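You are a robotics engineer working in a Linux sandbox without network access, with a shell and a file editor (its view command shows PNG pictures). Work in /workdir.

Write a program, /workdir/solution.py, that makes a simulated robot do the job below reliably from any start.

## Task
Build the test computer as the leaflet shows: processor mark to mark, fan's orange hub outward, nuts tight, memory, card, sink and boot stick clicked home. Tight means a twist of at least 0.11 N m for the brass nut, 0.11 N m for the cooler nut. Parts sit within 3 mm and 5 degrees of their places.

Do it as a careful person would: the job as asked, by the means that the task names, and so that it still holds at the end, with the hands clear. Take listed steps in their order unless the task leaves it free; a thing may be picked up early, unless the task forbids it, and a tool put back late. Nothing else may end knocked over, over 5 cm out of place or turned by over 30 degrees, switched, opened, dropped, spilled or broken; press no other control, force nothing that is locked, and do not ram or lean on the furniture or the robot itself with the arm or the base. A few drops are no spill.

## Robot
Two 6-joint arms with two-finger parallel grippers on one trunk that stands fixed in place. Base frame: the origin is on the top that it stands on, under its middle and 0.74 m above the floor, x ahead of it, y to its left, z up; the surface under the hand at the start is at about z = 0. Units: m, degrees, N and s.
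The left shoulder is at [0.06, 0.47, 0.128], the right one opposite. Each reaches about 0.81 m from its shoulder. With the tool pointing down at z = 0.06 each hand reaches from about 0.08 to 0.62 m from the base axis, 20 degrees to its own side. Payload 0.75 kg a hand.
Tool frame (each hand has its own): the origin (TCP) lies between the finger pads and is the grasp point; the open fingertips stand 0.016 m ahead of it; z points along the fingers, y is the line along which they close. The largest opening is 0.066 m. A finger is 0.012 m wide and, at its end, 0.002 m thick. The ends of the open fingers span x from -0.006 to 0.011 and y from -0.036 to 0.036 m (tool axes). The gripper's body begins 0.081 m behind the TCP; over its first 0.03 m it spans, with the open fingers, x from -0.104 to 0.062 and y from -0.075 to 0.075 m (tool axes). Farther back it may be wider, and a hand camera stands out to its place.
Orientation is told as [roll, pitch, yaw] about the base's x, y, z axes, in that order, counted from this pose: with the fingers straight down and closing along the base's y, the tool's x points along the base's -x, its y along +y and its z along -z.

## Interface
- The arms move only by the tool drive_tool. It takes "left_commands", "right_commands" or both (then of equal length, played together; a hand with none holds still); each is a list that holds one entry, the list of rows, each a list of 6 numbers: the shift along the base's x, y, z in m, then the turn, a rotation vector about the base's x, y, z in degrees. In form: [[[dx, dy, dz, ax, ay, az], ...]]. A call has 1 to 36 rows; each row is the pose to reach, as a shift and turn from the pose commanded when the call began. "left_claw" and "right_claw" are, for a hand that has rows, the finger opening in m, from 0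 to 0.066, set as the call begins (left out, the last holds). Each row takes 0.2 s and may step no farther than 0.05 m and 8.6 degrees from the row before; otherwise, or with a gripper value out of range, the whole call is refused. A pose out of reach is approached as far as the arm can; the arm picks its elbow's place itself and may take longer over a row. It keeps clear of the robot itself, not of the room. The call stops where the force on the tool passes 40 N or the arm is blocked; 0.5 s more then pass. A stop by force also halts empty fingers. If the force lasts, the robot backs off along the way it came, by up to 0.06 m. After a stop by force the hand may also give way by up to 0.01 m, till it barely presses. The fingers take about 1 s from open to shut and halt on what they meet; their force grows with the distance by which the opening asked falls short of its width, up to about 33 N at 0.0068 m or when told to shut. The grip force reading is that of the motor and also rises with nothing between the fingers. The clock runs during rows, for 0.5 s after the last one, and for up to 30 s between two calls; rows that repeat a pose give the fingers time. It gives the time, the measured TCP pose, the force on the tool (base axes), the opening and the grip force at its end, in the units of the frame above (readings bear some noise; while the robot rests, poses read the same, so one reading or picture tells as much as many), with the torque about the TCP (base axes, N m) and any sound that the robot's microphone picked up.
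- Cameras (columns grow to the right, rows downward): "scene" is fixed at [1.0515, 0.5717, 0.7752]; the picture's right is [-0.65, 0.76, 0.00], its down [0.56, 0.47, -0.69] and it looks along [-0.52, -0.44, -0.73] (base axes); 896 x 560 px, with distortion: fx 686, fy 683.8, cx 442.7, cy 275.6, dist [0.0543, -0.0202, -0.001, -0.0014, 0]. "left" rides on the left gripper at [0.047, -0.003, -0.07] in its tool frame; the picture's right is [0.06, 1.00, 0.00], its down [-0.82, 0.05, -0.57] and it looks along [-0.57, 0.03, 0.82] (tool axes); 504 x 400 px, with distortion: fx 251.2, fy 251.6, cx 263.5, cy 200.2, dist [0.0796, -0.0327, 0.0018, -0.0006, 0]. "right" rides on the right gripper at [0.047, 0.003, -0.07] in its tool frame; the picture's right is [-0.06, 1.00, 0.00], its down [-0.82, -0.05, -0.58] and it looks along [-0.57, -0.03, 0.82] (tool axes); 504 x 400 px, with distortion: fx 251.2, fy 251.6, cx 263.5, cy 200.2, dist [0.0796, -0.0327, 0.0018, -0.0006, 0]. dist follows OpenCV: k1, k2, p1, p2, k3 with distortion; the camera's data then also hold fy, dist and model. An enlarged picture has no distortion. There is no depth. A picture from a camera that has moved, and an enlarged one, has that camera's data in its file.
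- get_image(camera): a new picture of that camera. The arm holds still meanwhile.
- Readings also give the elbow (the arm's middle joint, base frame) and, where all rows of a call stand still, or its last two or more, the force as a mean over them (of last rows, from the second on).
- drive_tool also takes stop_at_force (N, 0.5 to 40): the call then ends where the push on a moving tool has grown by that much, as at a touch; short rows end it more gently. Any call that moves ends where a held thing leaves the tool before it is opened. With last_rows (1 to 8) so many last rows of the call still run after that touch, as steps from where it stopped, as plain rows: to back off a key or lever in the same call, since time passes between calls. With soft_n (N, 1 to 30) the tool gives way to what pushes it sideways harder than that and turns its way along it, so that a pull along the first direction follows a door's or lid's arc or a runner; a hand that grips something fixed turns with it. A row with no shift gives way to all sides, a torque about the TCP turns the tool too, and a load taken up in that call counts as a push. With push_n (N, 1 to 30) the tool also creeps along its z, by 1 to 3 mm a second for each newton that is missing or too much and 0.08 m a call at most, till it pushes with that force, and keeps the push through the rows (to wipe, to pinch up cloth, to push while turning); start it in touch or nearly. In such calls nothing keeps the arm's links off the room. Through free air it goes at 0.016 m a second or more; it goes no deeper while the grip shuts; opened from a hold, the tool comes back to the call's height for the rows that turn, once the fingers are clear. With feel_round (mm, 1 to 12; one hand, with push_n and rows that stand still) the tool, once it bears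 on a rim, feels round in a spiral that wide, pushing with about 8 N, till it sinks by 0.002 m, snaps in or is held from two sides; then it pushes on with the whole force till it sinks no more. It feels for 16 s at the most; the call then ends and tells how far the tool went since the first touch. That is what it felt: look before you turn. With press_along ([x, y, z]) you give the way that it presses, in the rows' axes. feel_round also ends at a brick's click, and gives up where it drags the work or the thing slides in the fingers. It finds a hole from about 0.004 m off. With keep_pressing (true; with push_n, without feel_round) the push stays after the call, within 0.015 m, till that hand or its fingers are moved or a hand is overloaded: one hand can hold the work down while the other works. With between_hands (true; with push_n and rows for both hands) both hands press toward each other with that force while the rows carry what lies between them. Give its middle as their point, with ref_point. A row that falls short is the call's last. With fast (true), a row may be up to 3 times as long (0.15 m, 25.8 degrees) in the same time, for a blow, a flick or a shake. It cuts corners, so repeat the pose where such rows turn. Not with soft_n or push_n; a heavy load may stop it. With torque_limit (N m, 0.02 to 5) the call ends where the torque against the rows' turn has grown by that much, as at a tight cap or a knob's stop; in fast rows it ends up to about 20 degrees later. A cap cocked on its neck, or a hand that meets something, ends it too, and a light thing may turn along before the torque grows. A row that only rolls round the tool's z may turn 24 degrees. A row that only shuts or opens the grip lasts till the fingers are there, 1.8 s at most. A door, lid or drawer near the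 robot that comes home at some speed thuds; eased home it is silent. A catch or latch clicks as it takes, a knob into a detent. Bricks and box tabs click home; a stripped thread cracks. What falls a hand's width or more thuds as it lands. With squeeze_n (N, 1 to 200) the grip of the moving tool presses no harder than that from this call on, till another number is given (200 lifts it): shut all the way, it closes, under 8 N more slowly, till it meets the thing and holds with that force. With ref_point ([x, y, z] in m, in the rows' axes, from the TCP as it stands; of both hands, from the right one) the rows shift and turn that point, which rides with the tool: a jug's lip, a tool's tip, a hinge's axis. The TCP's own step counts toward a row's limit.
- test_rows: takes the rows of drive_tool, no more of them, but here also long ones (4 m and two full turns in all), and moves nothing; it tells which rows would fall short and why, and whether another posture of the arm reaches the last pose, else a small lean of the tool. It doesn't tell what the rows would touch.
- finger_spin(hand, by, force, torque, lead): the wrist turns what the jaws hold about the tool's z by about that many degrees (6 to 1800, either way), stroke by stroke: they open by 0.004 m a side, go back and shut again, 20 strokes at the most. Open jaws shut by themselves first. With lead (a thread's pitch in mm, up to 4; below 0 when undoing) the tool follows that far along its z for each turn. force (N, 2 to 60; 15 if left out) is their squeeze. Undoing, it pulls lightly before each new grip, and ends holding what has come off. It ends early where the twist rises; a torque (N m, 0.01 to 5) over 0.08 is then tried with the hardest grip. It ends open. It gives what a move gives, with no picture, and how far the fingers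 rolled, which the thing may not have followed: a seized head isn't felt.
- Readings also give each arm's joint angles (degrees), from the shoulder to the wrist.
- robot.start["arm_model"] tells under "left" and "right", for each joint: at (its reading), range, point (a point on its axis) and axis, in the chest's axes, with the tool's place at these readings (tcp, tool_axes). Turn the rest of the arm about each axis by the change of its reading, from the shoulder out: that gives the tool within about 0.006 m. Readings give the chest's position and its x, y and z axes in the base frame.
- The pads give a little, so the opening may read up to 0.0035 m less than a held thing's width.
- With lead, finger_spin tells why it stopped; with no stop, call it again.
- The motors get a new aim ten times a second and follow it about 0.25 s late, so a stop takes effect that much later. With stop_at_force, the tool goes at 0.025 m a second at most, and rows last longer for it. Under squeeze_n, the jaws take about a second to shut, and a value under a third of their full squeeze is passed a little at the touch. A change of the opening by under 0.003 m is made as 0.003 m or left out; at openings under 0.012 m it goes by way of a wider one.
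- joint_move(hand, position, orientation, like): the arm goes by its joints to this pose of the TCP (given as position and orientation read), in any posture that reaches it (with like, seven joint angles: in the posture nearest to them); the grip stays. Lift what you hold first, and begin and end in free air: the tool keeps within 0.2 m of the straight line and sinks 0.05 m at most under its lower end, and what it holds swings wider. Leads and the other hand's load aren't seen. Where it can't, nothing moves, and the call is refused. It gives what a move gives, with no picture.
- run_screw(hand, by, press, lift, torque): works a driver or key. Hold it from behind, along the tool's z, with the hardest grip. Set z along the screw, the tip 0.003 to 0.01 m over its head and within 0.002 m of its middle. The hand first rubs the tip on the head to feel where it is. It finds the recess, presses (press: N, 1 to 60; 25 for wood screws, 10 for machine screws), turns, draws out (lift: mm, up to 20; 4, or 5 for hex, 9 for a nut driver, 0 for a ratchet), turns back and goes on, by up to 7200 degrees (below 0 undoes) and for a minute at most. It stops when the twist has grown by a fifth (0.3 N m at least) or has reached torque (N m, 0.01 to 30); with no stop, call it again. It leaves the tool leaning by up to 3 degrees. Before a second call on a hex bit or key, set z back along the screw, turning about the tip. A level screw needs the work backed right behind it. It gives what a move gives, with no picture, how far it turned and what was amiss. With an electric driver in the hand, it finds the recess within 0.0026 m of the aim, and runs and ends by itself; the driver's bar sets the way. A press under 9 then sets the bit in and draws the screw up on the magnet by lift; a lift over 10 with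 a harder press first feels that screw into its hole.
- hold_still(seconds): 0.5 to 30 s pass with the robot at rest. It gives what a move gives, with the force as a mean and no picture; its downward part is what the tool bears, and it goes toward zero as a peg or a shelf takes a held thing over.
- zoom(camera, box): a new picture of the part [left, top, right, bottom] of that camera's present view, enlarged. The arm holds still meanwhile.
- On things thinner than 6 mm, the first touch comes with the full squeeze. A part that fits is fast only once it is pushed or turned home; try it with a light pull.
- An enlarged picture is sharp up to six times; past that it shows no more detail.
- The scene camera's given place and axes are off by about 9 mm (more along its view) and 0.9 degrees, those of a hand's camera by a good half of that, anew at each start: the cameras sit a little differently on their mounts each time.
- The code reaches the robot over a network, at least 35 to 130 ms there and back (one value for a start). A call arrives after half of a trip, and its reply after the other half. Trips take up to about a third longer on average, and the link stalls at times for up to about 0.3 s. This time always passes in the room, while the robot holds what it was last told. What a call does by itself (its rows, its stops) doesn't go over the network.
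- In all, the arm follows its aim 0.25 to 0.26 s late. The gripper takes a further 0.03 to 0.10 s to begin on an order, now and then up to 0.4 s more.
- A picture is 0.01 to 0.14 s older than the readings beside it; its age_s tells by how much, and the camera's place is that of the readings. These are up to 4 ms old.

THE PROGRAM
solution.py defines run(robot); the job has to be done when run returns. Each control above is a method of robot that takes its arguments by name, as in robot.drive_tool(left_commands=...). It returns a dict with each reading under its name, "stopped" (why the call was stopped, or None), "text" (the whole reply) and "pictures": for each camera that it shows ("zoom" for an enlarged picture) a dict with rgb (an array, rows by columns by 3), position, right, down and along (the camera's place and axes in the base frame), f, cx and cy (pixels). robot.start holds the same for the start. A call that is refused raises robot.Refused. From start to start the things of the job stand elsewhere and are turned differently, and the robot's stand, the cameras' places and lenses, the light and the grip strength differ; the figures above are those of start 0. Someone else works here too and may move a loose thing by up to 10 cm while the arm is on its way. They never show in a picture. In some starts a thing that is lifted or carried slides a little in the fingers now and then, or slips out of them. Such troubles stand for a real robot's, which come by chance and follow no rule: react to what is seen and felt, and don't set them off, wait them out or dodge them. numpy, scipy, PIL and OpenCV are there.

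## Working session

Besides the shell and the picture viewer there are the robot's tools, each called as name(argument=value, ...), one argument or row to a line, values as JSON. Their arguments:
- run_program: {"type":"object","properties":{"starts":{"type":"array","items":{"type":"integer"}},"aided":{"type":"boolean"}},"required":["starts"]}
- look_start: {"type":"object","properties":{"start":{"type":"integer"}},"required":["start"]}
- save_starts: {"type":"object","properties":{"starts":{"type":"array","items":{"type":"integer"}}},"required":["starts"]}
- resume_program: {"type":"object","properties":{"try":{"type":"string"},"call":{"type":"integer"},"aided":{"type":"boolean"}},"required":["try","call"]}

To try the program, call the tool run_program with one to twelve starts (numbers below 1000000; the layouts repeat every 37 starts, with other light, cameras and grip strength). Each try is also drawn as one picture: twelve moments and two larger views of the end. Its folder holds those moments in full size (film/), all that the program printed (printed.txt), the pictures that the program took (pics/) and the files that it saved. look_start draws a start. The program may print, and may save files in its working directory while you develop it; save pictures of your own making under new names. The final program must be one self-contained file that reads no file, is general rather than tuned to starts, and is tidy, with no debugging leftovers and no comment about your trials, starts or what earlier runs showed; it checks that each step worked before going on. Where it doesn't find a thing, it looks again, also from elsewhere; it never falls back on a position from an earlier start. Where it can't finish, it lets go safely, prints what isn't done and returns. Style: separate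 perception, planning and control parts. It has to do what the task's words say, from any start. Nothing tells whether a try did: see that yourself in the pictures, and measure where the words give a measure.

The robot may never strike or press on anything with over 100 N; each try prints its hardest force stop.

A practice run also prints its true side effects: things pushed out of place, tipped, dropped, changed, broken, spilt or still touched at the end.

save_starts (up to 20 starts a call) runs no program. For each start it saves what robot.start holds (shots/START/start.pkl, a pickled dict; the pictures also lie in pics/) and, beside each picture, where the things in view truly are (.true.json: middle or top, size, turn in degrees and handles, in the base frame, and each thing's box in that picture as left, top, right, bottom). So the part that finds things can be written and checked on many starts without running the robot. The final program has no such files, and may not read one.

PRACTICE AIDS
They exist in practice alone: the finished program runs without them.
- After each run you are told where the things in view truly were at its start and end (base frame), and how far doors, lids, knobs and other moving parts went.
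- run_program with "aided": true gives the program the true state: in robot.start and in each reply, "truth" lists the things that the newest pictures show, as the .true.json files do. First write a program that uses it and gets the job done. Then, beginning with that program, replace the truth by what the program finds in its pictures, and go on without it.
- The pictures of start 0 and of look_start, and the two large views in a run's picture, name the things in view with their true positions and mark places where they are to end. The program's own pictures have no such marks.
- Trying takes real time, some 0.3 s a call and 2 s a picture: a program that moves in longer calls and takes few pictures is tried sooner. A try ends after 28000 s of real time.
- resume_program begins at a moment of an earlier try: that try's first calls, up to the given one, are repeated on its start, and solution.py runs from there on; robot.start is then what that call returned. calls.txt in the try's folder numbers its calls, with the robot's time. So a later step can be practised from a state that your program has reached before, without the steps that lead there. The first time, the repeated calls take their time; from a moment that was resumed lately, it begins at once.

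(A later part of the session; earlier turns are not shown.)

View /workdir/pics/t.png

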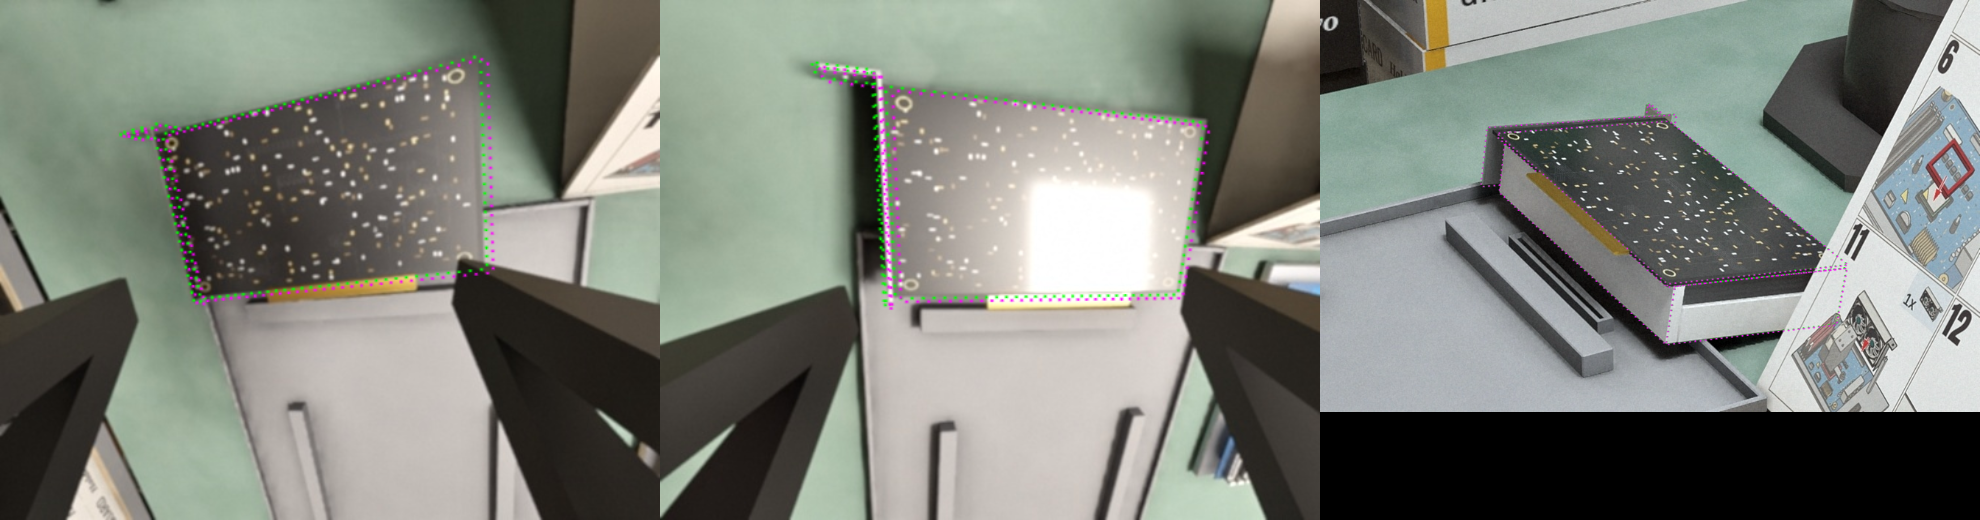

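```bash
cd /workdir; wc -l src/*.py dev/src.py solution.py; cat solution.py
```

```text
   233 src/a_geometry.py
   221 src/b_models.py
   174 src/b_parts.py
   540 src/c_vision.py
    79 src/d_kinematics.py
   248 src/e_estimate.py
   203 src/f_eyes.py
   691 src/g_planning.py
   240 src/h_control.py
   477 src/i_skills.py
   237 src/j_job.py
   142 dev/src.py
    21 solution.py
  3506 total
import sys; sys.path.insert(0,'/workdir/dev')
from src import *
PLAN={38:([0,13,14],[]),51:([0,13,15],[]),
      40:([0,3,1],[('coin cell',35),('brass nut',50)]),
      41:([0,7,10],[('fan',55)]),
      42:([0,7,10],[('fan',60,(0,-70),(40,0))]),
      43:([16,17],[('slim drive',50)]),
      44:([0,11,12],[('memory stick',35)]),
      45:([0,15,4],[('boot stick',40),('chipset sink',50)]),
      46:([0,5,6],[('processor',35),('contact frame',45)]),
      47:([0,7,8],[('tower cooler',30),('cooler nut',40)]),
      48:([0,13],[('main board',20),('video card',40)]),
      49:([0,3,4,5,6,11,15,16],[])}
def run(robot):
    robot,n,J=begin(robot); robot.cap=800
    steps,drops=PLAN[n]
    for d in drops: sabotage(J,*d)
    say=sys.stdout; sys.stdout=OUT[0]
    try: drive_steps(robot,n,J,steps)
    finally: sys.stdout=say
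    print('done',[J.steps.index(s) for s in J.done],'of',steps)
```

```bash
cd /workdir; cat src/j_job.py; cat dev/src.py
```

```text
# ======================================================================================
# The job, step by step as the leaflet shows it
# ======================================================================================

ATTEMPTS = 8
NEARBY, STANDING, ANYWHERE = (0.17, True), (2.0, False), (2.0, True)


@dataclass(eq=False)
class Step:
    """A seat and the parts of which any one may go into it."""
    title: str
    parts: list
    seat: Seat


def leaflet_steps(world):
    frame, board = world.frame, world.board
    return ([Step("main board", [board], Seat(frame, at(0, -42, 25.6)))]
            + [Step("brass nut on the board", world.brass_nuts, Seat(frame, at(*spot, 25.6))) for spot in BOARD_STUDS]
            + [Step("coin cell", [world.coin], Seat(board, at(83, -5, 1.7))),
               Step("chipset sink", [world.sink], Seat(board, at(79, 45, 1.5))),
               Step("processor", [world.processor], Seat(board, at(20, 0, 2.75))),
               Step("contact frame", [world.contact_frame], Seat(board, at(20, 0, 0))),
               Step("tower cooler", [world.cooler], Seat(board, at(20, 0, 7.4)))]
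            + [Step("cooler nut", world.cooler_nuts, Seat(board, at(*spot, 18.4))) for spot in COOLER_STUDS]
            + [Step("fan", [world.fan], Seat(world.cooler, at(0, -33, 27)))]
            + [Step("memory stick", [stick], Seat(board, at(*MEMORY_SLOTS[slot], 2.7))) for stick, slot in zip(world.memory, (2, 0))]
            + [Step("video card", [world.card], Seat(board, at(-80, 20, 2.8))),
               Step("brass nut on the post", world.brass_nuts, Seat(frame, at(*POST, 139.6))),
               Step("boot stick", [world.boot_stick], Seat(board, at(83, -45.5, 3.7)))]
            + [Step("slim drive", [drive], Seat(frame, at(*bay, 16.3))) for drive, bay in zip(world.drives, BAYS)])


class Job:
    def __init__(self, robot, start):
        self.robot, self.world = robot, World(start)
        self.eyes = Eyes(robot, self.world, start)
        self.skills = Skills(robot, self.world, self.eyes)
        self.steps = leaflet_steps(self.world)
        self.estimate = self.world.estimate
        self.seated, self.done, self.oriented, self.pressed = {}, [], set(), []

    def calibrate(self):
        """Find the trays from the scene camera, then learn each arm's errors from its own camera's views of them."""
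        world, eyes, skills = self.world, self.eyes, self.skills
        views = (eyes.view("scene") if attempt else eyes.plain["scene"] for attempt in range(4))
        if not any(eyes.measure(view, world.table, eyes.fixtures(), effort=4 + 6 * attempt) for attempt, view in enumerate(views)):
            raise Trouble("the trays aren't seen")
        for arm in world.arms.values():
            eyes.measure_fingers(eyes.plain[arm.name], arm, 2)
        for arm in world.arms.values():
            skills.rest(arm)
        for corners in BENCH_HALVES[:2]:
            eyes.measure(eyes.view("scene", corners), world.table, eyes.fixtures())
        for part in world.parts:
            if part.kind.size > 0.05:
                part.known = eyes.inspect("scene", part, None, World.RESTING, least=0.52)[1]
        for arm in world.arms.values():
            for x, y, distance in ((0.05, 0.33, 0.3), (0.08, 0.2, 0.24)):
                point = np.array([x, y * arm.side, 0])
                if skills.look_at(point, distance, arms=[arm]):
                    view = eyes.view(arm.name)
                    eyes.measure_fingers(view, arm)
                    eyes.measure(view, world.table, eyes.fixtures(), effort=3)
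                    eyes.spot(arm.name, view, [part for part in world.unknown if part.kind.stands], point, 0.25)

    def survey(self):
        """Find the parts that aren't in their holders, and pull the frame within easy reach."""
        world, skills = self.world, self.skills
        self.calibrate()
        for part in world.unknown:
            try:
                part.known or skills.search(part, [STANDING] if part.kind.stands else [NEARBY, ANYWHERE])
            except Missing as missing:
                print(missing)
        note("SURVEY", [(part.name, dd(at(), part.pose)) for part in world.parts if part.moved or not part.known])
        drag = plan_drag(world)
        if drag:
            skills.drag_frame(*drag)

    def lose(self, part):
        """Forget where a part is, but for a hint at where to look first."""
        part.haunts.append(part.pose)
        self.estimate.attach(part, self.world.table, part.pose, ASTRAY)
        self.seated.pop(part, None)
        self.oriented.discard(part)
        part.known = False

    def choose(self, step):
        """Of the parts that fit a seat, the one that is easiest to bring there."""
        def cost(part):
            try:
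                return plan_route(self.world, part, step.seat).cost if part.known else 1000
            except Trouble:
                return 500

        spare = [part for part in step.parts if part not in self.seated]
        return spare[0] if len(spare) == 1 else min(spare, key=cost)

    def orient(self, part):
        if len(part.kind.twins) > 1 and part not in self.oriented and not lies_flat(part):
            self.skills.orient(part)
            self.oriented.add(part)

    def bring(self, part, seat):
        """Carry a part to its seat, by way of the other hand or of a place to stand if need be. Tells the last stance."""
        world, skills = self.world, self.skills
        for _ in range(10):
            if not world.holder(part) and lies_flat(part):
                skills.stand_up(part)
                self.oriented.discard(part)
                continue
            self.orient(part)
            try:
                route = plan_route(world, part, seat)
            except NoRoute:
                if world.holder(part):
                    skills.put_aside(part)
                    raise
                skills.take(part, plan_pick(world, part))
                continue
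            note("ROUTE", part.name, [(s.arm.name[0], round(s.cost), round(np.degrees(np.arccos(-s.tool[2, 2]))) if s.place is not None else 0) for s in route.stances], route.in_air)
            stances = route.stances
            if not world.holder(part):
                skills.take(part, stances[0])
                if skills.has_slid(part, stances[0]):
                    continue
            if len(stances) == 2:
                return stances[1]
            if not route.in_air:
                skills.park(part, stances[1])
                continue
            skills.pass_over(part, stances[1], stances[2])
            if len(stances) == 4 and not skills.has_slid(part, stances[3]):
                return stances[3]
        raise Trouble(f"the {part.name} doesn't get nearer to its place")

    def nearest_seat(self, part, seat):
        """Of the ways in which a part may sit in a seat, the one nearest to how it lies."""
        turn = max(part.kind.alike, key=lambda turn: np.trace(inverse(seat.pose @ turn) @ part.pose))
        return Seat(seat.base, seat.local @ turn)

    def lies_in(self, part, seat):
        move, turn = difference(self.nearest_seat(part, seat).pose, part.pose)
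        return np.linalg.norm(move[:2]) < 2 * MM and move[2] < 0.4 * (part.kind.mouth + 1.5 * part.kind.snug) * MM and (
            np.linalg.norm(turn[:2] if part.kind.screws else turn) < (10 if part.kind is COIN else 4) * DEG)

    def place(self, part, seat):
        """Put a part into its seat and click it home if it is of that kind."""
        world, skills, kind = self.world, self.skills, part.kind
        height = kind.snug * MM
        self.orient(part)
        if not world.holder(part) and self.lies_in(part, seat):
            seat, clicked, sits = self.nearest_seat(part, seat), False, True
            self.estimate.attach(part, seat.base, raised(height)(seat.local), LET_GO)
        else:
            stance = self.bring(part, seat)
            seat = Seat(seat.base, inverse(seat.base.pose) @ stance.place)
            clicked = skills.set_in(part, seat, stance)
            sits = clicked or skills.review(stance.arm.name, part, seat, height)
        near = np.linalg.norm(skills.offset(part, seat)) < height + 4 * MM
        if not clicked and not kind.screws and sits == kind.clicks and near:
            stance = plan_press(world, part)
            clicked = skills.press(part, stance, 56 if sits else 8)
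            sits = clicked or skills.review(stance.arm.name, part, seat, height)
            self.pressed.append(part)
        silent = kind.clicks and self.pressed.count(part) > 1 and clearance(part, seat) < 0.5 * height + 0.5 * MM
        if not sits or kind.clicks and not clicked and not silent:
            raise Trouble(f"the {part.name} isn't home")
        skills.note_seated(part, seat, height * kind.screws)
        self.seated[part] = seat

    def tighten(self, nut):
        """Turn a nut until it is felt to be tight and seen to be down."""
        skills, seat = self.skills, self.seated[nut]
        for attempt in range(3):
            stance, angle = plan_stroke(self.world, nut, seat)
            note("STROKE", stance.arm.name, angle / DEG, np.degrees(np.arccos(-stance.tool[2, 2])))
            tight = skills.screw(nut, seat, stance, angle)
            skills.review(stance.arm.name, nut, seat, 0)
            offset = skills.offset(nut, seat)
            if np.linalg.norm(offset[:2]) > 3 * MM or offset[2] > nut.kind.mouth * MM - MM:
                raise Missing(f"the {nut.name} isn't on its stud")
            down = offset[2] < (1.0 + 0.4 * tight) * MM
            skills.note_seated(nut, seat, 0 if down else offset[2])
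            if down and (tight or attempt):
                return
        raise Trouble(f"the {nut.name} doesn't come tight")

    def carry_out(self, step):
        """Do one step, and try again from how things then stand whenever it goes wrong."""
        part = self.choose(step)
        for attempt in range(ATTEMPTS):
            try:
                if not part.known:
                    self.skills.search(part, [NEARBY, ANYWHERE] if part.haunts else [STANDING, ANYWHERE])
                if part not in self.seated:
                    self.place(part, step.seat)
                if part.kind.screws:
                    self.tighten(part)
                self.done.append(step)
                return
            except Trouble as trouble:
                print(f"{step.title}: {trouble}")
                note("TROUBLE", repr(trouble))
                self.skills.withdraw()
                if not self.skills.holds(part) and (part not in self.seated or isinstance(trouble, Missing)):
                    self.lose(part)
                    self.eyes.find_frame()
        raise Trouble(f"giving up on the {step.title}")

    def finish(self):
        """Put down what is still held, take the hands away and tell what isn't done."""
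        for arm in self.world.arms.values():
            try:
                for part in filter(self.skills.holds, self.world.family(arm.tool)):
                    self.skills.put_aside(part)
                self.skills.rest(arm)
            except Trouble as trouble:
                print(trouble)
        left = [step.title for step in self.steps if step not in self.done]
        print("Not done: " + ", ".join(left) if left else "The test computer is built.")

    def run(self):
        try:
            self.survey()
            for step in self.steps:
                self.carry_out(step)
        except Trouble as trouble:
            print(trouble)
        finally:
            self.finish()


def run(robot):
    Job(robot, first_look(robot)).run()
import glob,os,sys,time,pickle,json
for f in sorted(glob.glob('/workdir/src/*.py')): exec(compile(open(f).read(),f,'exec'))
from lib import load_pic, save
np.set_printoptions(precision=2,suppress=True,linewidth=190)
def start(n): return pickle.load(open(f'/workdir/shots/{n}/start.pkl','rb'))
def tile(ims,cols):
    h=max(i.shape[0] for i in ims); w=max(i.shape[1] for i in ims); rows=-(-len(ims)//cols)
    out=np.zeros((h*rows,w*cols,3),np.uint8)
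    for k,i in enumerate(ims): out[k//cols*h:k//cols*h+i.shape[0],k%cols*w:k%cols*w+i.shape[1]]=i
    return out
def draw(v,bodies,others=[],col=(255,0,255),im=None,spacing=5):
    im=v.rgb.copy() if im is None else im
    o=outline(v,bodies,others,spacing,limit=20000)
    for p in v.project(o.points)[0]: cv2.circle(im,(int(round(p[0]*16)),int(round(p[1]*16))),8,col,-1,cv2.LINE_AA,4)
    return im
def wire(v,bodies,col=(0,255,0),im=None):
    im=v.rgb.copy() if im is None else im
    for sh,T in bodies:
        for s in sh.solids:
            p,d=v.project(carry(T,s.corners*MM))
            if d.min()>.01: cv2.polylines(im,[cv2.convexHull((p*16).astype(np.int32))],True,col,1,cv2.LINE_AA,4)
    return im
DEBUG=False; NOTED=[]; EYES=[None]; OUT=[sys.stdout]; REC=[None]
def log(*a): print(*([f'[{REC[0].n} {REC[0].t:.0f}]'] if REC[0] else []),*[np.round(x,2) if isinstance(x,(float,np.floating)) else x for x in a],file=OUT[0],flush=True)
def note(kind,*a):
    """dev log: writes a line and, for fits, keeps an overlay"""
    if kind in('measure','fingers'):
        v,root,things,F,seen=a; cam=getattr(v.camera,'label','?'); k=len(NOTED); NOTED.append(1)
        log(f'   #{k} {cam} {getattr(root,"name","fingers")}: {"ok" if seen else "NO"} s={F.support:.2f} n={F.count} z={F.surprise:.1f}',np.round(F.step[:3]/MM,1),np.round(F.step[3:]/DEG,1))
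        if things and REC[0]:
            keep=v.pose; v.pose=inverse(F.change)@keep
            im=draw(v,[t.body for t in things],[(s,inverse(F.change)@T) for s,T in EYES[0].occluders(v,things)],spacing=6); v.pose=keep
            cv2.imwrite(f'ov/{k:03d}.jpg',im[...,::-1],[1,85])
    else: log(kind,*a)
class TimeUp(BaseException): pass
class Rec:
    cap=1e9
    def __init__(s,robot):
        s.r=robot; s.start=robot.start; s.Refused=robot.Refused; s.n=0; s.t=robot.start['t']; REC[0]=s; OUT[0]=open('log.txt','w'); os.makedirs('ov',exist_ok=True)
        s.f=open('log.pkl','wb'); pickle.dump(('start',{},robot.start),s.f); s.snap=None
    def __getattr__(s,n):
        def f(**k):
            if s.t>s.cap: raise TimeUp()
            S=s.snap() if s.snap and n=='zoom' else None
            r=getattr(s.r,n)(**k); s.n+=1; s.t=r.get('t',s.t); rr=dict(r); rr['pictures']={c:{**p,'rgb':cv2.imencode('.jpg',p['rgb'],[1,95])[1]} for c,p in (r.get('pictures') or {}).items()}; rr['snap']=S
            pickle.dump((n,k,rr),s.f); s.f.flush()
            if r.get('stopped'): log('   STOPPED',r['stopped'])
            extra=[l for l in r['text'].split('\n') if not l.startswith(('t:','left_','right_','chest','left joints','right joints'))]
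            if extra and n not in('zoom','get_image'): log('   TEXT',' | '.join(extra)[:300])
            return r
        return f
def loadlog(run,decode=True):
    L=[]
    with open(f'/workdir/runs/{run}/log.pkl','rb') as f:
        try:
            while 1: L.append(pickle.load(f))
        except EOFError: pass
    if len(L)==1: L=L[0]
    for n,k,r in L[1:]:
        for p in r['pictures'].values():
            if decode: p['rgb']=cv2.imdecode(p['rgb'],1)
    return L
def ovs(run,ks,cols=3,name='ov'):
    ims=[cv2.imread(f'/workdir/runs/{run}/ov/{k:03d}.jpg')[...,::-1] for k in ks]
    ims=[np.ascontiguousarray(i[:,130:-130] if i.shape[1]>600 else cv2.resize(i,(636,500),interpolation=cv2.INTER_CUBIC)) for i in ims]
    for i,k in zip(ims,ks): cv2.putText(i,str(k),(5,20),0,.7,(255,255,0),2)
    save(tile(ims,cols),name)
def label(w,eyes):
    w.scene.label='scene'; EYES[0]=eyes
    for h,a in w.arms.items(): a.camera.label=h
def dump(w,hands,name='state.pkl'):
    """picklable snapshot of the estimate"""
    idx={id(n):i for i,n in enumerate(w.estimate.nodes)}
    S=dict(cov=w.estimate.covariance.copy(),nodes=[{k:(idx.get(id(v)) if k=='parent' else v) for k,v in vars(n).items() if k in('parent','local','joints','offsets','known','moved','haunts')} for n in w.estimate.nodes],
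           hands={x.name:{k:v for k,v in vars(x).items() if k in('learnt','unsure','load','held_width','command','exact')} for x in hands.values()},open={h:a.opening for h,a in w.arms.items()},mount={h:a.mount for h,a in w.arms.items()})
    if name: pickle.dump(S,open(name,'wb'))
    return pickle.loads(pickle.dumps(S))
def restore(w,hands,S):
    w.estimate.covariance=S['cov'].copy()
    for n,d in zip(w.estimate.nodes,S['nodes']):
        for k,v in d.items(): setattr(n,k,(None if v is None else w.estimate.nodes[v]) if k=='parent' else v)
        if 'joints' in d: n.place(n.joints)
    for x in hands.values(): vars(x).update(S['hands'][x.name])
    for h,a in w.arms.items(): a.opening=S['open'][h]; a.mount=S.get('mount',{}).get(h,a.mount)

def from_truth(w,n):
    """dev only: put scattered parts where the saved truth has them"""
    T=json.load(open(f'/workdir/shots/{n%37}/pics/000_scene.true.json'))['things']; F=next(t for t in T if t['name']=='test frame')
    lay=inverse(at(F['centre'][0]*1e3,F['centre'][1]*1e3,0,F['yaw']-90))
    for nm,parts in(('cooler fan',[w.fan]),('tower cooler',[w.cooler]),('chipset sink',[w.sink]),('brass nut',w.brass_nuts),('cooler nut',w.cooler_nuts)):
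        for t,p in zip([t for t in T if t['name']==nm],parts):
            P=lay@at(t['centre'][0]*1e3,t['centre'][1]*1e3,t['foot_top_z'][0]*1e3,0 if 'nut' in nm else t['yaw']-90)
            if np.linalg.norm(P[:2,3]-p.local[:2,3])>.008 and nm!='tower cooler' or np.linalg.norm(P[:2,3]-p.local[:2,3])>.02: p.local=P; p.moved=True; w.estimate.loosen(p,spread((1.5,1.5,.3),(.3,.3,1)))
def begin(robot):
    """dev: wrap the robot"""
    robot=Rec(robot); n=int(os.getcwd().split('start')[-1])
    J=Job(robot,first_look(robot)); label(J.world,J.eyes); robot.snap=lambda:dump(J.world,J.skills.hands,None)
    return robot,n,J
def dd(a,b): return np.round(np.r_[difference(a,b)]/np.repeat([MM,DEG],3),1)

def sabotage(J,part,height,side=(0,0),tilt=(0,0)):
    """dev: let a part fall once, shortly after it is taken, to exercise the recovery"""
    S=J.skills; real=S.take; done=[]
    def take(p,stance):
        real(p,stance)
        if (p is part or p.name==part) and not done:
            done.append(1); hand=S.hands[stance.arm]
            T=shift(np.r_[side,height-30]*MM)@turn_about(np.r_[tilt,0]*DEG,p.middle)@hand.tool
            if height>30: hand.slide(raised((height-30)*MM)(hand.tool))
            hand.slide(T); log('DROP',p.name,dd(at(),p.pose))
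            hand.play([hand.command],hand.held_width+(0.012 if any(tilt) else 0.005)); hand.play([hand.command],0)
    S.take=take
def drive_steps(robot,n,J,steps,go_on=True):
    import traceback,resource
    try:
        try: J.survey()
        except Exception as e: log('FAILED survey',traceback.format_exc()[-900:]); print('survey',repr(e)); return
        for i in steps:
            log('=====',i,J.steps[i].title)
            try: J.carry_out(J.steps[i])
            except Exception as e:
                log('FAILED',traceback.format_exc()[-900:]); print(i,repr(e))
                try: J.finish()
                except Exception: log('FAILED finish',traceback.format_exc()[-700:]); return
                if i==0: return
        log('===== end'); J.finish()
    except TimeUp: log('TIME UP'); print('time up')
    finally: log('RSS',resource.getrusage(0).ru_maxrss//1024,'cpu',time.process_time())

def offline(run,i=None,decode=False):
    """dev: a Job in the state of a logged zoom call"""
    L=loadlog(run,decode) if isinstance(run,str) else run
    class R: start=L[0][2]
    J=Job(R,R.start); label(J.world,J.eyes)
    if i is not None:
        while L[i][2].get('snap') is None: i+=1
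        restore(J.world,J.skills.hands,L[i][2]['snap'])
    return L,J,J.world
def logged_view(L,w,i):
    n,k,r=L[i]; p=dict(r['pictures']['zoom'])
    if p['rgb'].ndim<3: p['rgb']=cv2.imdecode(p['rgb'],1)
    return View(p,w.scene if k['camera']=='scene' else w.arms[k['camera']].camera)
```

```bash
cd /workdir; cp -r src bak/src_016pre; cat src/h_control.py
```

```text
# ======================================================================================
# Control: moving the soft, sticky joints to where they are wanted
# ======================================================================================

SAG = np.radians([0, -0.115, -0.115, -0.8, -0.7, 0])
DEAD_BAND = np.radians([0.28, 0.33, 0.52, 0.15, 0.13, 0.3])
DEAD_BAND_PER_LOAD = np.radians([0, 0.035, 0, 0, 0, 0])
STIFFNESS = np.array([100, 310, 350, 70, 80, 14])
ROW_SCATTER = spread(1.0, 0.12)
JOINT_SCATTER = np.radians([0.04, 0.04, 0.06, 0.1, 0.1, 0.1])
JOINT_SETS = np.array(list(product((False, True), repeat=6)))[1:]
MOST_ROWS, LONGEST_ROW, WIDEST_TURN = 36, 0.049, 8.4 * DEG
EVEN = np.array([1, 1, 1, 0.03, 0.03, 0.03])


class Dropped(Trouble):
    """The fingers have lost what they held."""


class Hand:
    """Drives one arm. It aims each joint past its goal by the joint's sag and friction, which it learns as it goes."""

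    def __init__(self, robot, world, arm):
        self.robot, self.world, self.arm, self.name = robot, world, arm, arm.name
        self.learnt = np.zeros((6, 2))
        self.unsure = np.tile(np.diag(np.radians([0.15, 0.1]) ** 2), (6, 1, 1))
        self.reply, self.heard, self.free_twist = robot.start, "", 0.08
        self.load, self.held_width, self.pushing = 0.0, None, False
        self._lose_track()

    @property
    def tool(self):
        return self.arm.tool.pose

    @property
    def force(self):
        return self.world.stand.pose[:3, :3] @ self.reply[self.name + "_force"]

    @property
    def twist(self):
        """The torque on the tool about the vertical."""
        return self.reply[self.name + "_torque"][2]

    @property
    def heard_click(self):
        return "snap" in self.heard or "click" in self.heard

    def lead(self, joints, heading):
        """How far the motors must aim past the joints to keep them there, or to move them on in the heading."""
        now = posture(joints)
        weight = now.gravity()
        band = DEAD_BAND + DEAD_BAND_PER_LOAD * np.abs(weight) + self.learnt[:, 1]
        return SAG * weight + self.load * now.jacobian(now.tool[:3, 3])[2] / STIFFNESS + self.learnt[:, 0] + heading * band

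    def _learn(self, aim, heading, drift, scatter):
        self.unsure += np.diag([drift, 0.015 * DEG]) ** 2
        miss = aim - self.arm.joints - self.lead(self.arm.joints, heading)
        for joint in np.flatnonzero((heading != 0) & (np.abs(miss) < 0.9 * DEG)):
            row = np.array([1, heading[joint]])
            cross = self.unsure[joint] @ row
            gain = cross / (row @ cross + scatter[joint] ** 2)
            self.learnt[joint] += gain * miss[joint]
            self.unsure[joint] -= np.outer(gain, cross)

    def _row_scatter(self):
        now = posture(self.arm.joints)
        back = np.linalg.pinv(now.jacobian(now.tool[:3, 3]))
        return np.sqrt(np.diag(back @ ROW_SCATTER @ back.T))

    def _pose_for(self, aim):
        return self.arm.nominal @ posture(aim).tool

    def _at_ease(self):
        """The commanded pose under which the arm stays where it is and presses on nothing."""
        return self._pose_for(self.arm.joints + self.lead(self.arm.joints, 0))

    def _lose_track(self):
        """After a call that moved the commanded pose by itself, guess it from the readings."""
        self.command, self.exact = self._at_ease(), False

    def _call(self, name, **arguments):
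        self.reply = getattr(self.robot, name)(**arguments)
        self.heard += "".join(text for text in self.reply["text"].splitlines() if text.startswith("heard"))
        for arm in self.world.arms.values():
            arm.read(self.reply)
        done = not self.reply["stopped"] and "out of reach" not in self.reply["text"]
        if not done:
            self._lose_track()
        if self.held_width is not None:
            if self.arm.opening < self.held_width - max(1.2 * MM, 0.3 * self.held_width):
                self.load, self.held_width = 0.0, None
                raise Dropped(f"it slipped out of the {self.name} hand")
            if "left the tool" in self.reply["text"]:
                self.shut()
                raise Trouble(f"it came loose in the {self.name} hand")
        return done

    def _jump(self, command):
        """Set the commanded pose outright, which is more exact than rows. Tells whether the robot took the order."""
        angles = Rotation.from_matrix(command[:3, :3] @ DOWN).as_euler("xyz", degrees=True)
        before = self.command, self.exact
        self.command, self.exact = command, True
        try:
            self._call("joint_move", hand=self.name, position=command[:3, 3].tolist(), orientation=angles.tolist(),
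                       like=list(self.reply[self.name + "_joint angles"]))
        except self.robot.Refused as refusal:
            note("REFUSED", str(refusal))
            self.command, self.exact = before
            return False
        return True

    def play(self, commands, claw=None, **options):
        """Run through commanded poses, a row for each. Tells whether all of them were run."""
        rows = [self.command]
        for command in commands:
            start = rows[-1]
            move, turn = difference(start, command)
            count = int(max(np.linalg.norm(move) / LONGEST_ROW, np.linalg.norm(turn) / WIDEST_TURN)) + 1
            rows += [between(start, command, (index + 1) / count) for index in range(count)]
        if claw is not None:
            overrun = MM if 0 < claw < self.arm.opening - 3 * MM else 0
            options[self.name + "_claw"] = float(np.clip(claw + overrun, 0, WIDEST))
        for first in range(1, len(rows), MOST_ROWS):
            batch = rows[first:first + MOST_ROWS]
            steps = [np.r_[move, turn / DEG].tolist() for move, turn in (difference(self.command, row) for row in batch)]
            self.command = batch[-1]
            if not self._call("drive_tool", **{self.name + "_commands": [steps]}, **options):
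                return False
        return True

    def follow(self, waypoints, claw=None, longest=44 * MM, shortest=8 * MM, free=True, before=0, after=0):
        """Go along a path in joint space that begins where the arm is, with some still rows before and after."""
        expected, commands, self.pushing = self.arm.joints, [self._at_ease()] * before, False
        for joints in paced([self.arm.joints] + list(waypoints), longest, shortest)[0]:
            heading = np.sign(joints - expected) * (np.abs(joints - expected) > 0.06 * DEG)
            expected = np.where(heading != 0, joints, expected)
            aim = expected + self.lead(expected, heading)
            commands.append(self._pose_for(aim))
        done = self.play(commands + commands[-1:] * after, claw)
        if done and free and self.exact:
            self._learn(aim, heading, 0.1 * DEG, self._row_scatter())
        return done

    def slide(self, target, claw=None, **options):
        """Move the tool along a straight line."""
        return self.follow(line(self.arm, self.tool, target), claw, **options)

    def get_clear(self, opening, room=8 * MM):
        """Draw back until the hand has some room round it, also with its fingers at another opening."""
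        waypoints = way_out(self.world, self.arm, max(opening, self.arm.opening), room)
        if waypoints:
            self.follow(waypoints)

    def travel(self, target, claw=None):
        """Bring the tool to a pose by a free way. The fingers move only where they have room for it."""
        if claw is not None and abs(claw - self.arm.opening) < 1.5 * MM:
            claw = None
        if claw is not None:
            router = Router(self.world, self.arm, max(self.arm.opening, claw))
            if min(router.room(self.arm.joints), router.room(self.arm.joints_for(target)[0])) < 8 * MM:
                self.get_clear(claw)
                self.play([self.command], claw)
                claw = None
        for lowest in (0, 0.25, 0.39):
            router = Router(self.world, self.arm, max(self.arm.opening, claw or 0))
            done = self.follow(router.way(self.arm.joints, self.arm.joints_for(target)[0], lowest), claw)
            if not self.exact:
                self._jump(self._at_ease())
            if done or np.linalg.norm(self.miss(target) * EVEN) < 8 * MM:
                return
        raise Trouble(f"the {self.name} arm is blocked")

    def miss(self, target, focus=None):
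        """The shift at focus and the turn that are left to the target."""
        focus = self.tool[:3, 3] if focus is None else focus
        change = target @ inverse(self.tool)
        return np.r_[carry(change, focus) - focus, rotvec(change)]

    def nudge(self, target, focus=None, weights=EVEN, push=None, wary=False):
        """A short step toward the target with as few joints as will do, since each joint that moves adds scatter.
        With push, a force at focus, the motors lean on as far as it takes to exert it there.
        A wary step may land on something, so nothing is learnt from it if it ends too high."""
        focus = self.tool[:3, 3] if focus is None else focus
        effect = self.arm.linkage.effect(focus)
        weighted, wanted = effect * weights[:, None], self.miss(target, focus) * weights
        whole = self.arm.joints_for(target)[0] - self.arm.joints
        if 0.5 * DEG < np.abs(whole).max() < 25 * DEG and np.linalg.norm(wanted) > 4 * MM:
            wanted = weighted @ whole
        columns = weighted[None] * JOINT_SETS[:, None]
        steps = np.linalg.solve(columns.transpose(0, 2, 1) @ columns + 0.004 ** 2 * np.eye(6),
                                (wanted @ columns)[..., None])[..., 0]
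        costs = ((steps @ weighted.T - wanted) ** 2).sum(axis=1) + JOINT_SETS @ ((weighted * JOINT_SCATTER) ** 2).sum(axis=0)
        step = steps[(costs + 0.01 ** 2 * (steps ** 2).sum(axis=1)).argmin()]
        strain = np.zeros(6) if push is None else effect[:3].T @ push / STIFFNESS
        aim = self.arm.joints + step + strain + self.lead(self.arm.joints + step, np.sign(step))
        self.pushing = push is not None
        exact = self._jump(self._pose_for(aim))
        if not exact:
            self.play([self._pose_for(aim)])
        if self.exact and push is None and not (wary and self.miss(target, focus)[2] < -2 * MM):
            self._learn(aim, np.sign(step), 0.02 * DEG, JOINT_SCATTER if exact else self._row_scatter())

    def settle(self, target, tolerance, focus=None, weights=EVEN, tries=5, wary=False):
        """Nudge until the readings show the tool near enough to the target; tells the miss that is left."""
        for attempt in range(tries + 1):
            left = np.linalg.norm(self.miss(target, focus) * weights)
            if left < tolerance * (1 + 0.15 * attempt) or attempt == tries:
                return left
            self.nudge(target, focus, weights, wary=wary)

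    def haul(self, target, tries=24):
        """Drag what the fingers hold over the table in short steps, pulling harder whenever it sticks."""
        pull = 6.0
        for _ in range(tries):
            miss, before = self.miss(target)[:3] * [1, 1, 0], self.tool[:3, 3]
            if np.linalg.norm(miss) < 4 * MM or pull > 30:
                return
            step = unit(miss) * min(np.linalg.norm(miss), 8 * MM)
            self.nudge(shift(step - miss) @ target, push=unit(miss) * pull)
            share = (self.tool[:3, 3] - before) @ step / (step @ step)
            pull += 2 * (share < 0.3) - 1.5 * (share > 1.2)
            note("haul", pull, self.miss(target)[:3] / MM, self.force)

    def ease(self):
        """Stop pushing, so that the hand doesn't lunge once it is free."""
        if self.pushing and not self._jump(self._at_ease()):
            self.play([self._at_ease()])
        self.pushing = False

    def shut(self):
        """Close the fingers and tell how far apart they stay."""
        self.ease()
        self.play([self._at_ease()], 0)
        return self.arm.opening

    def open(self, opening):
        self.pushing |= self.load > 0.5
        self.load, self.held_width = 0.0, None
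        self.ease()
        self.play([self._at_ease()], opening)
```

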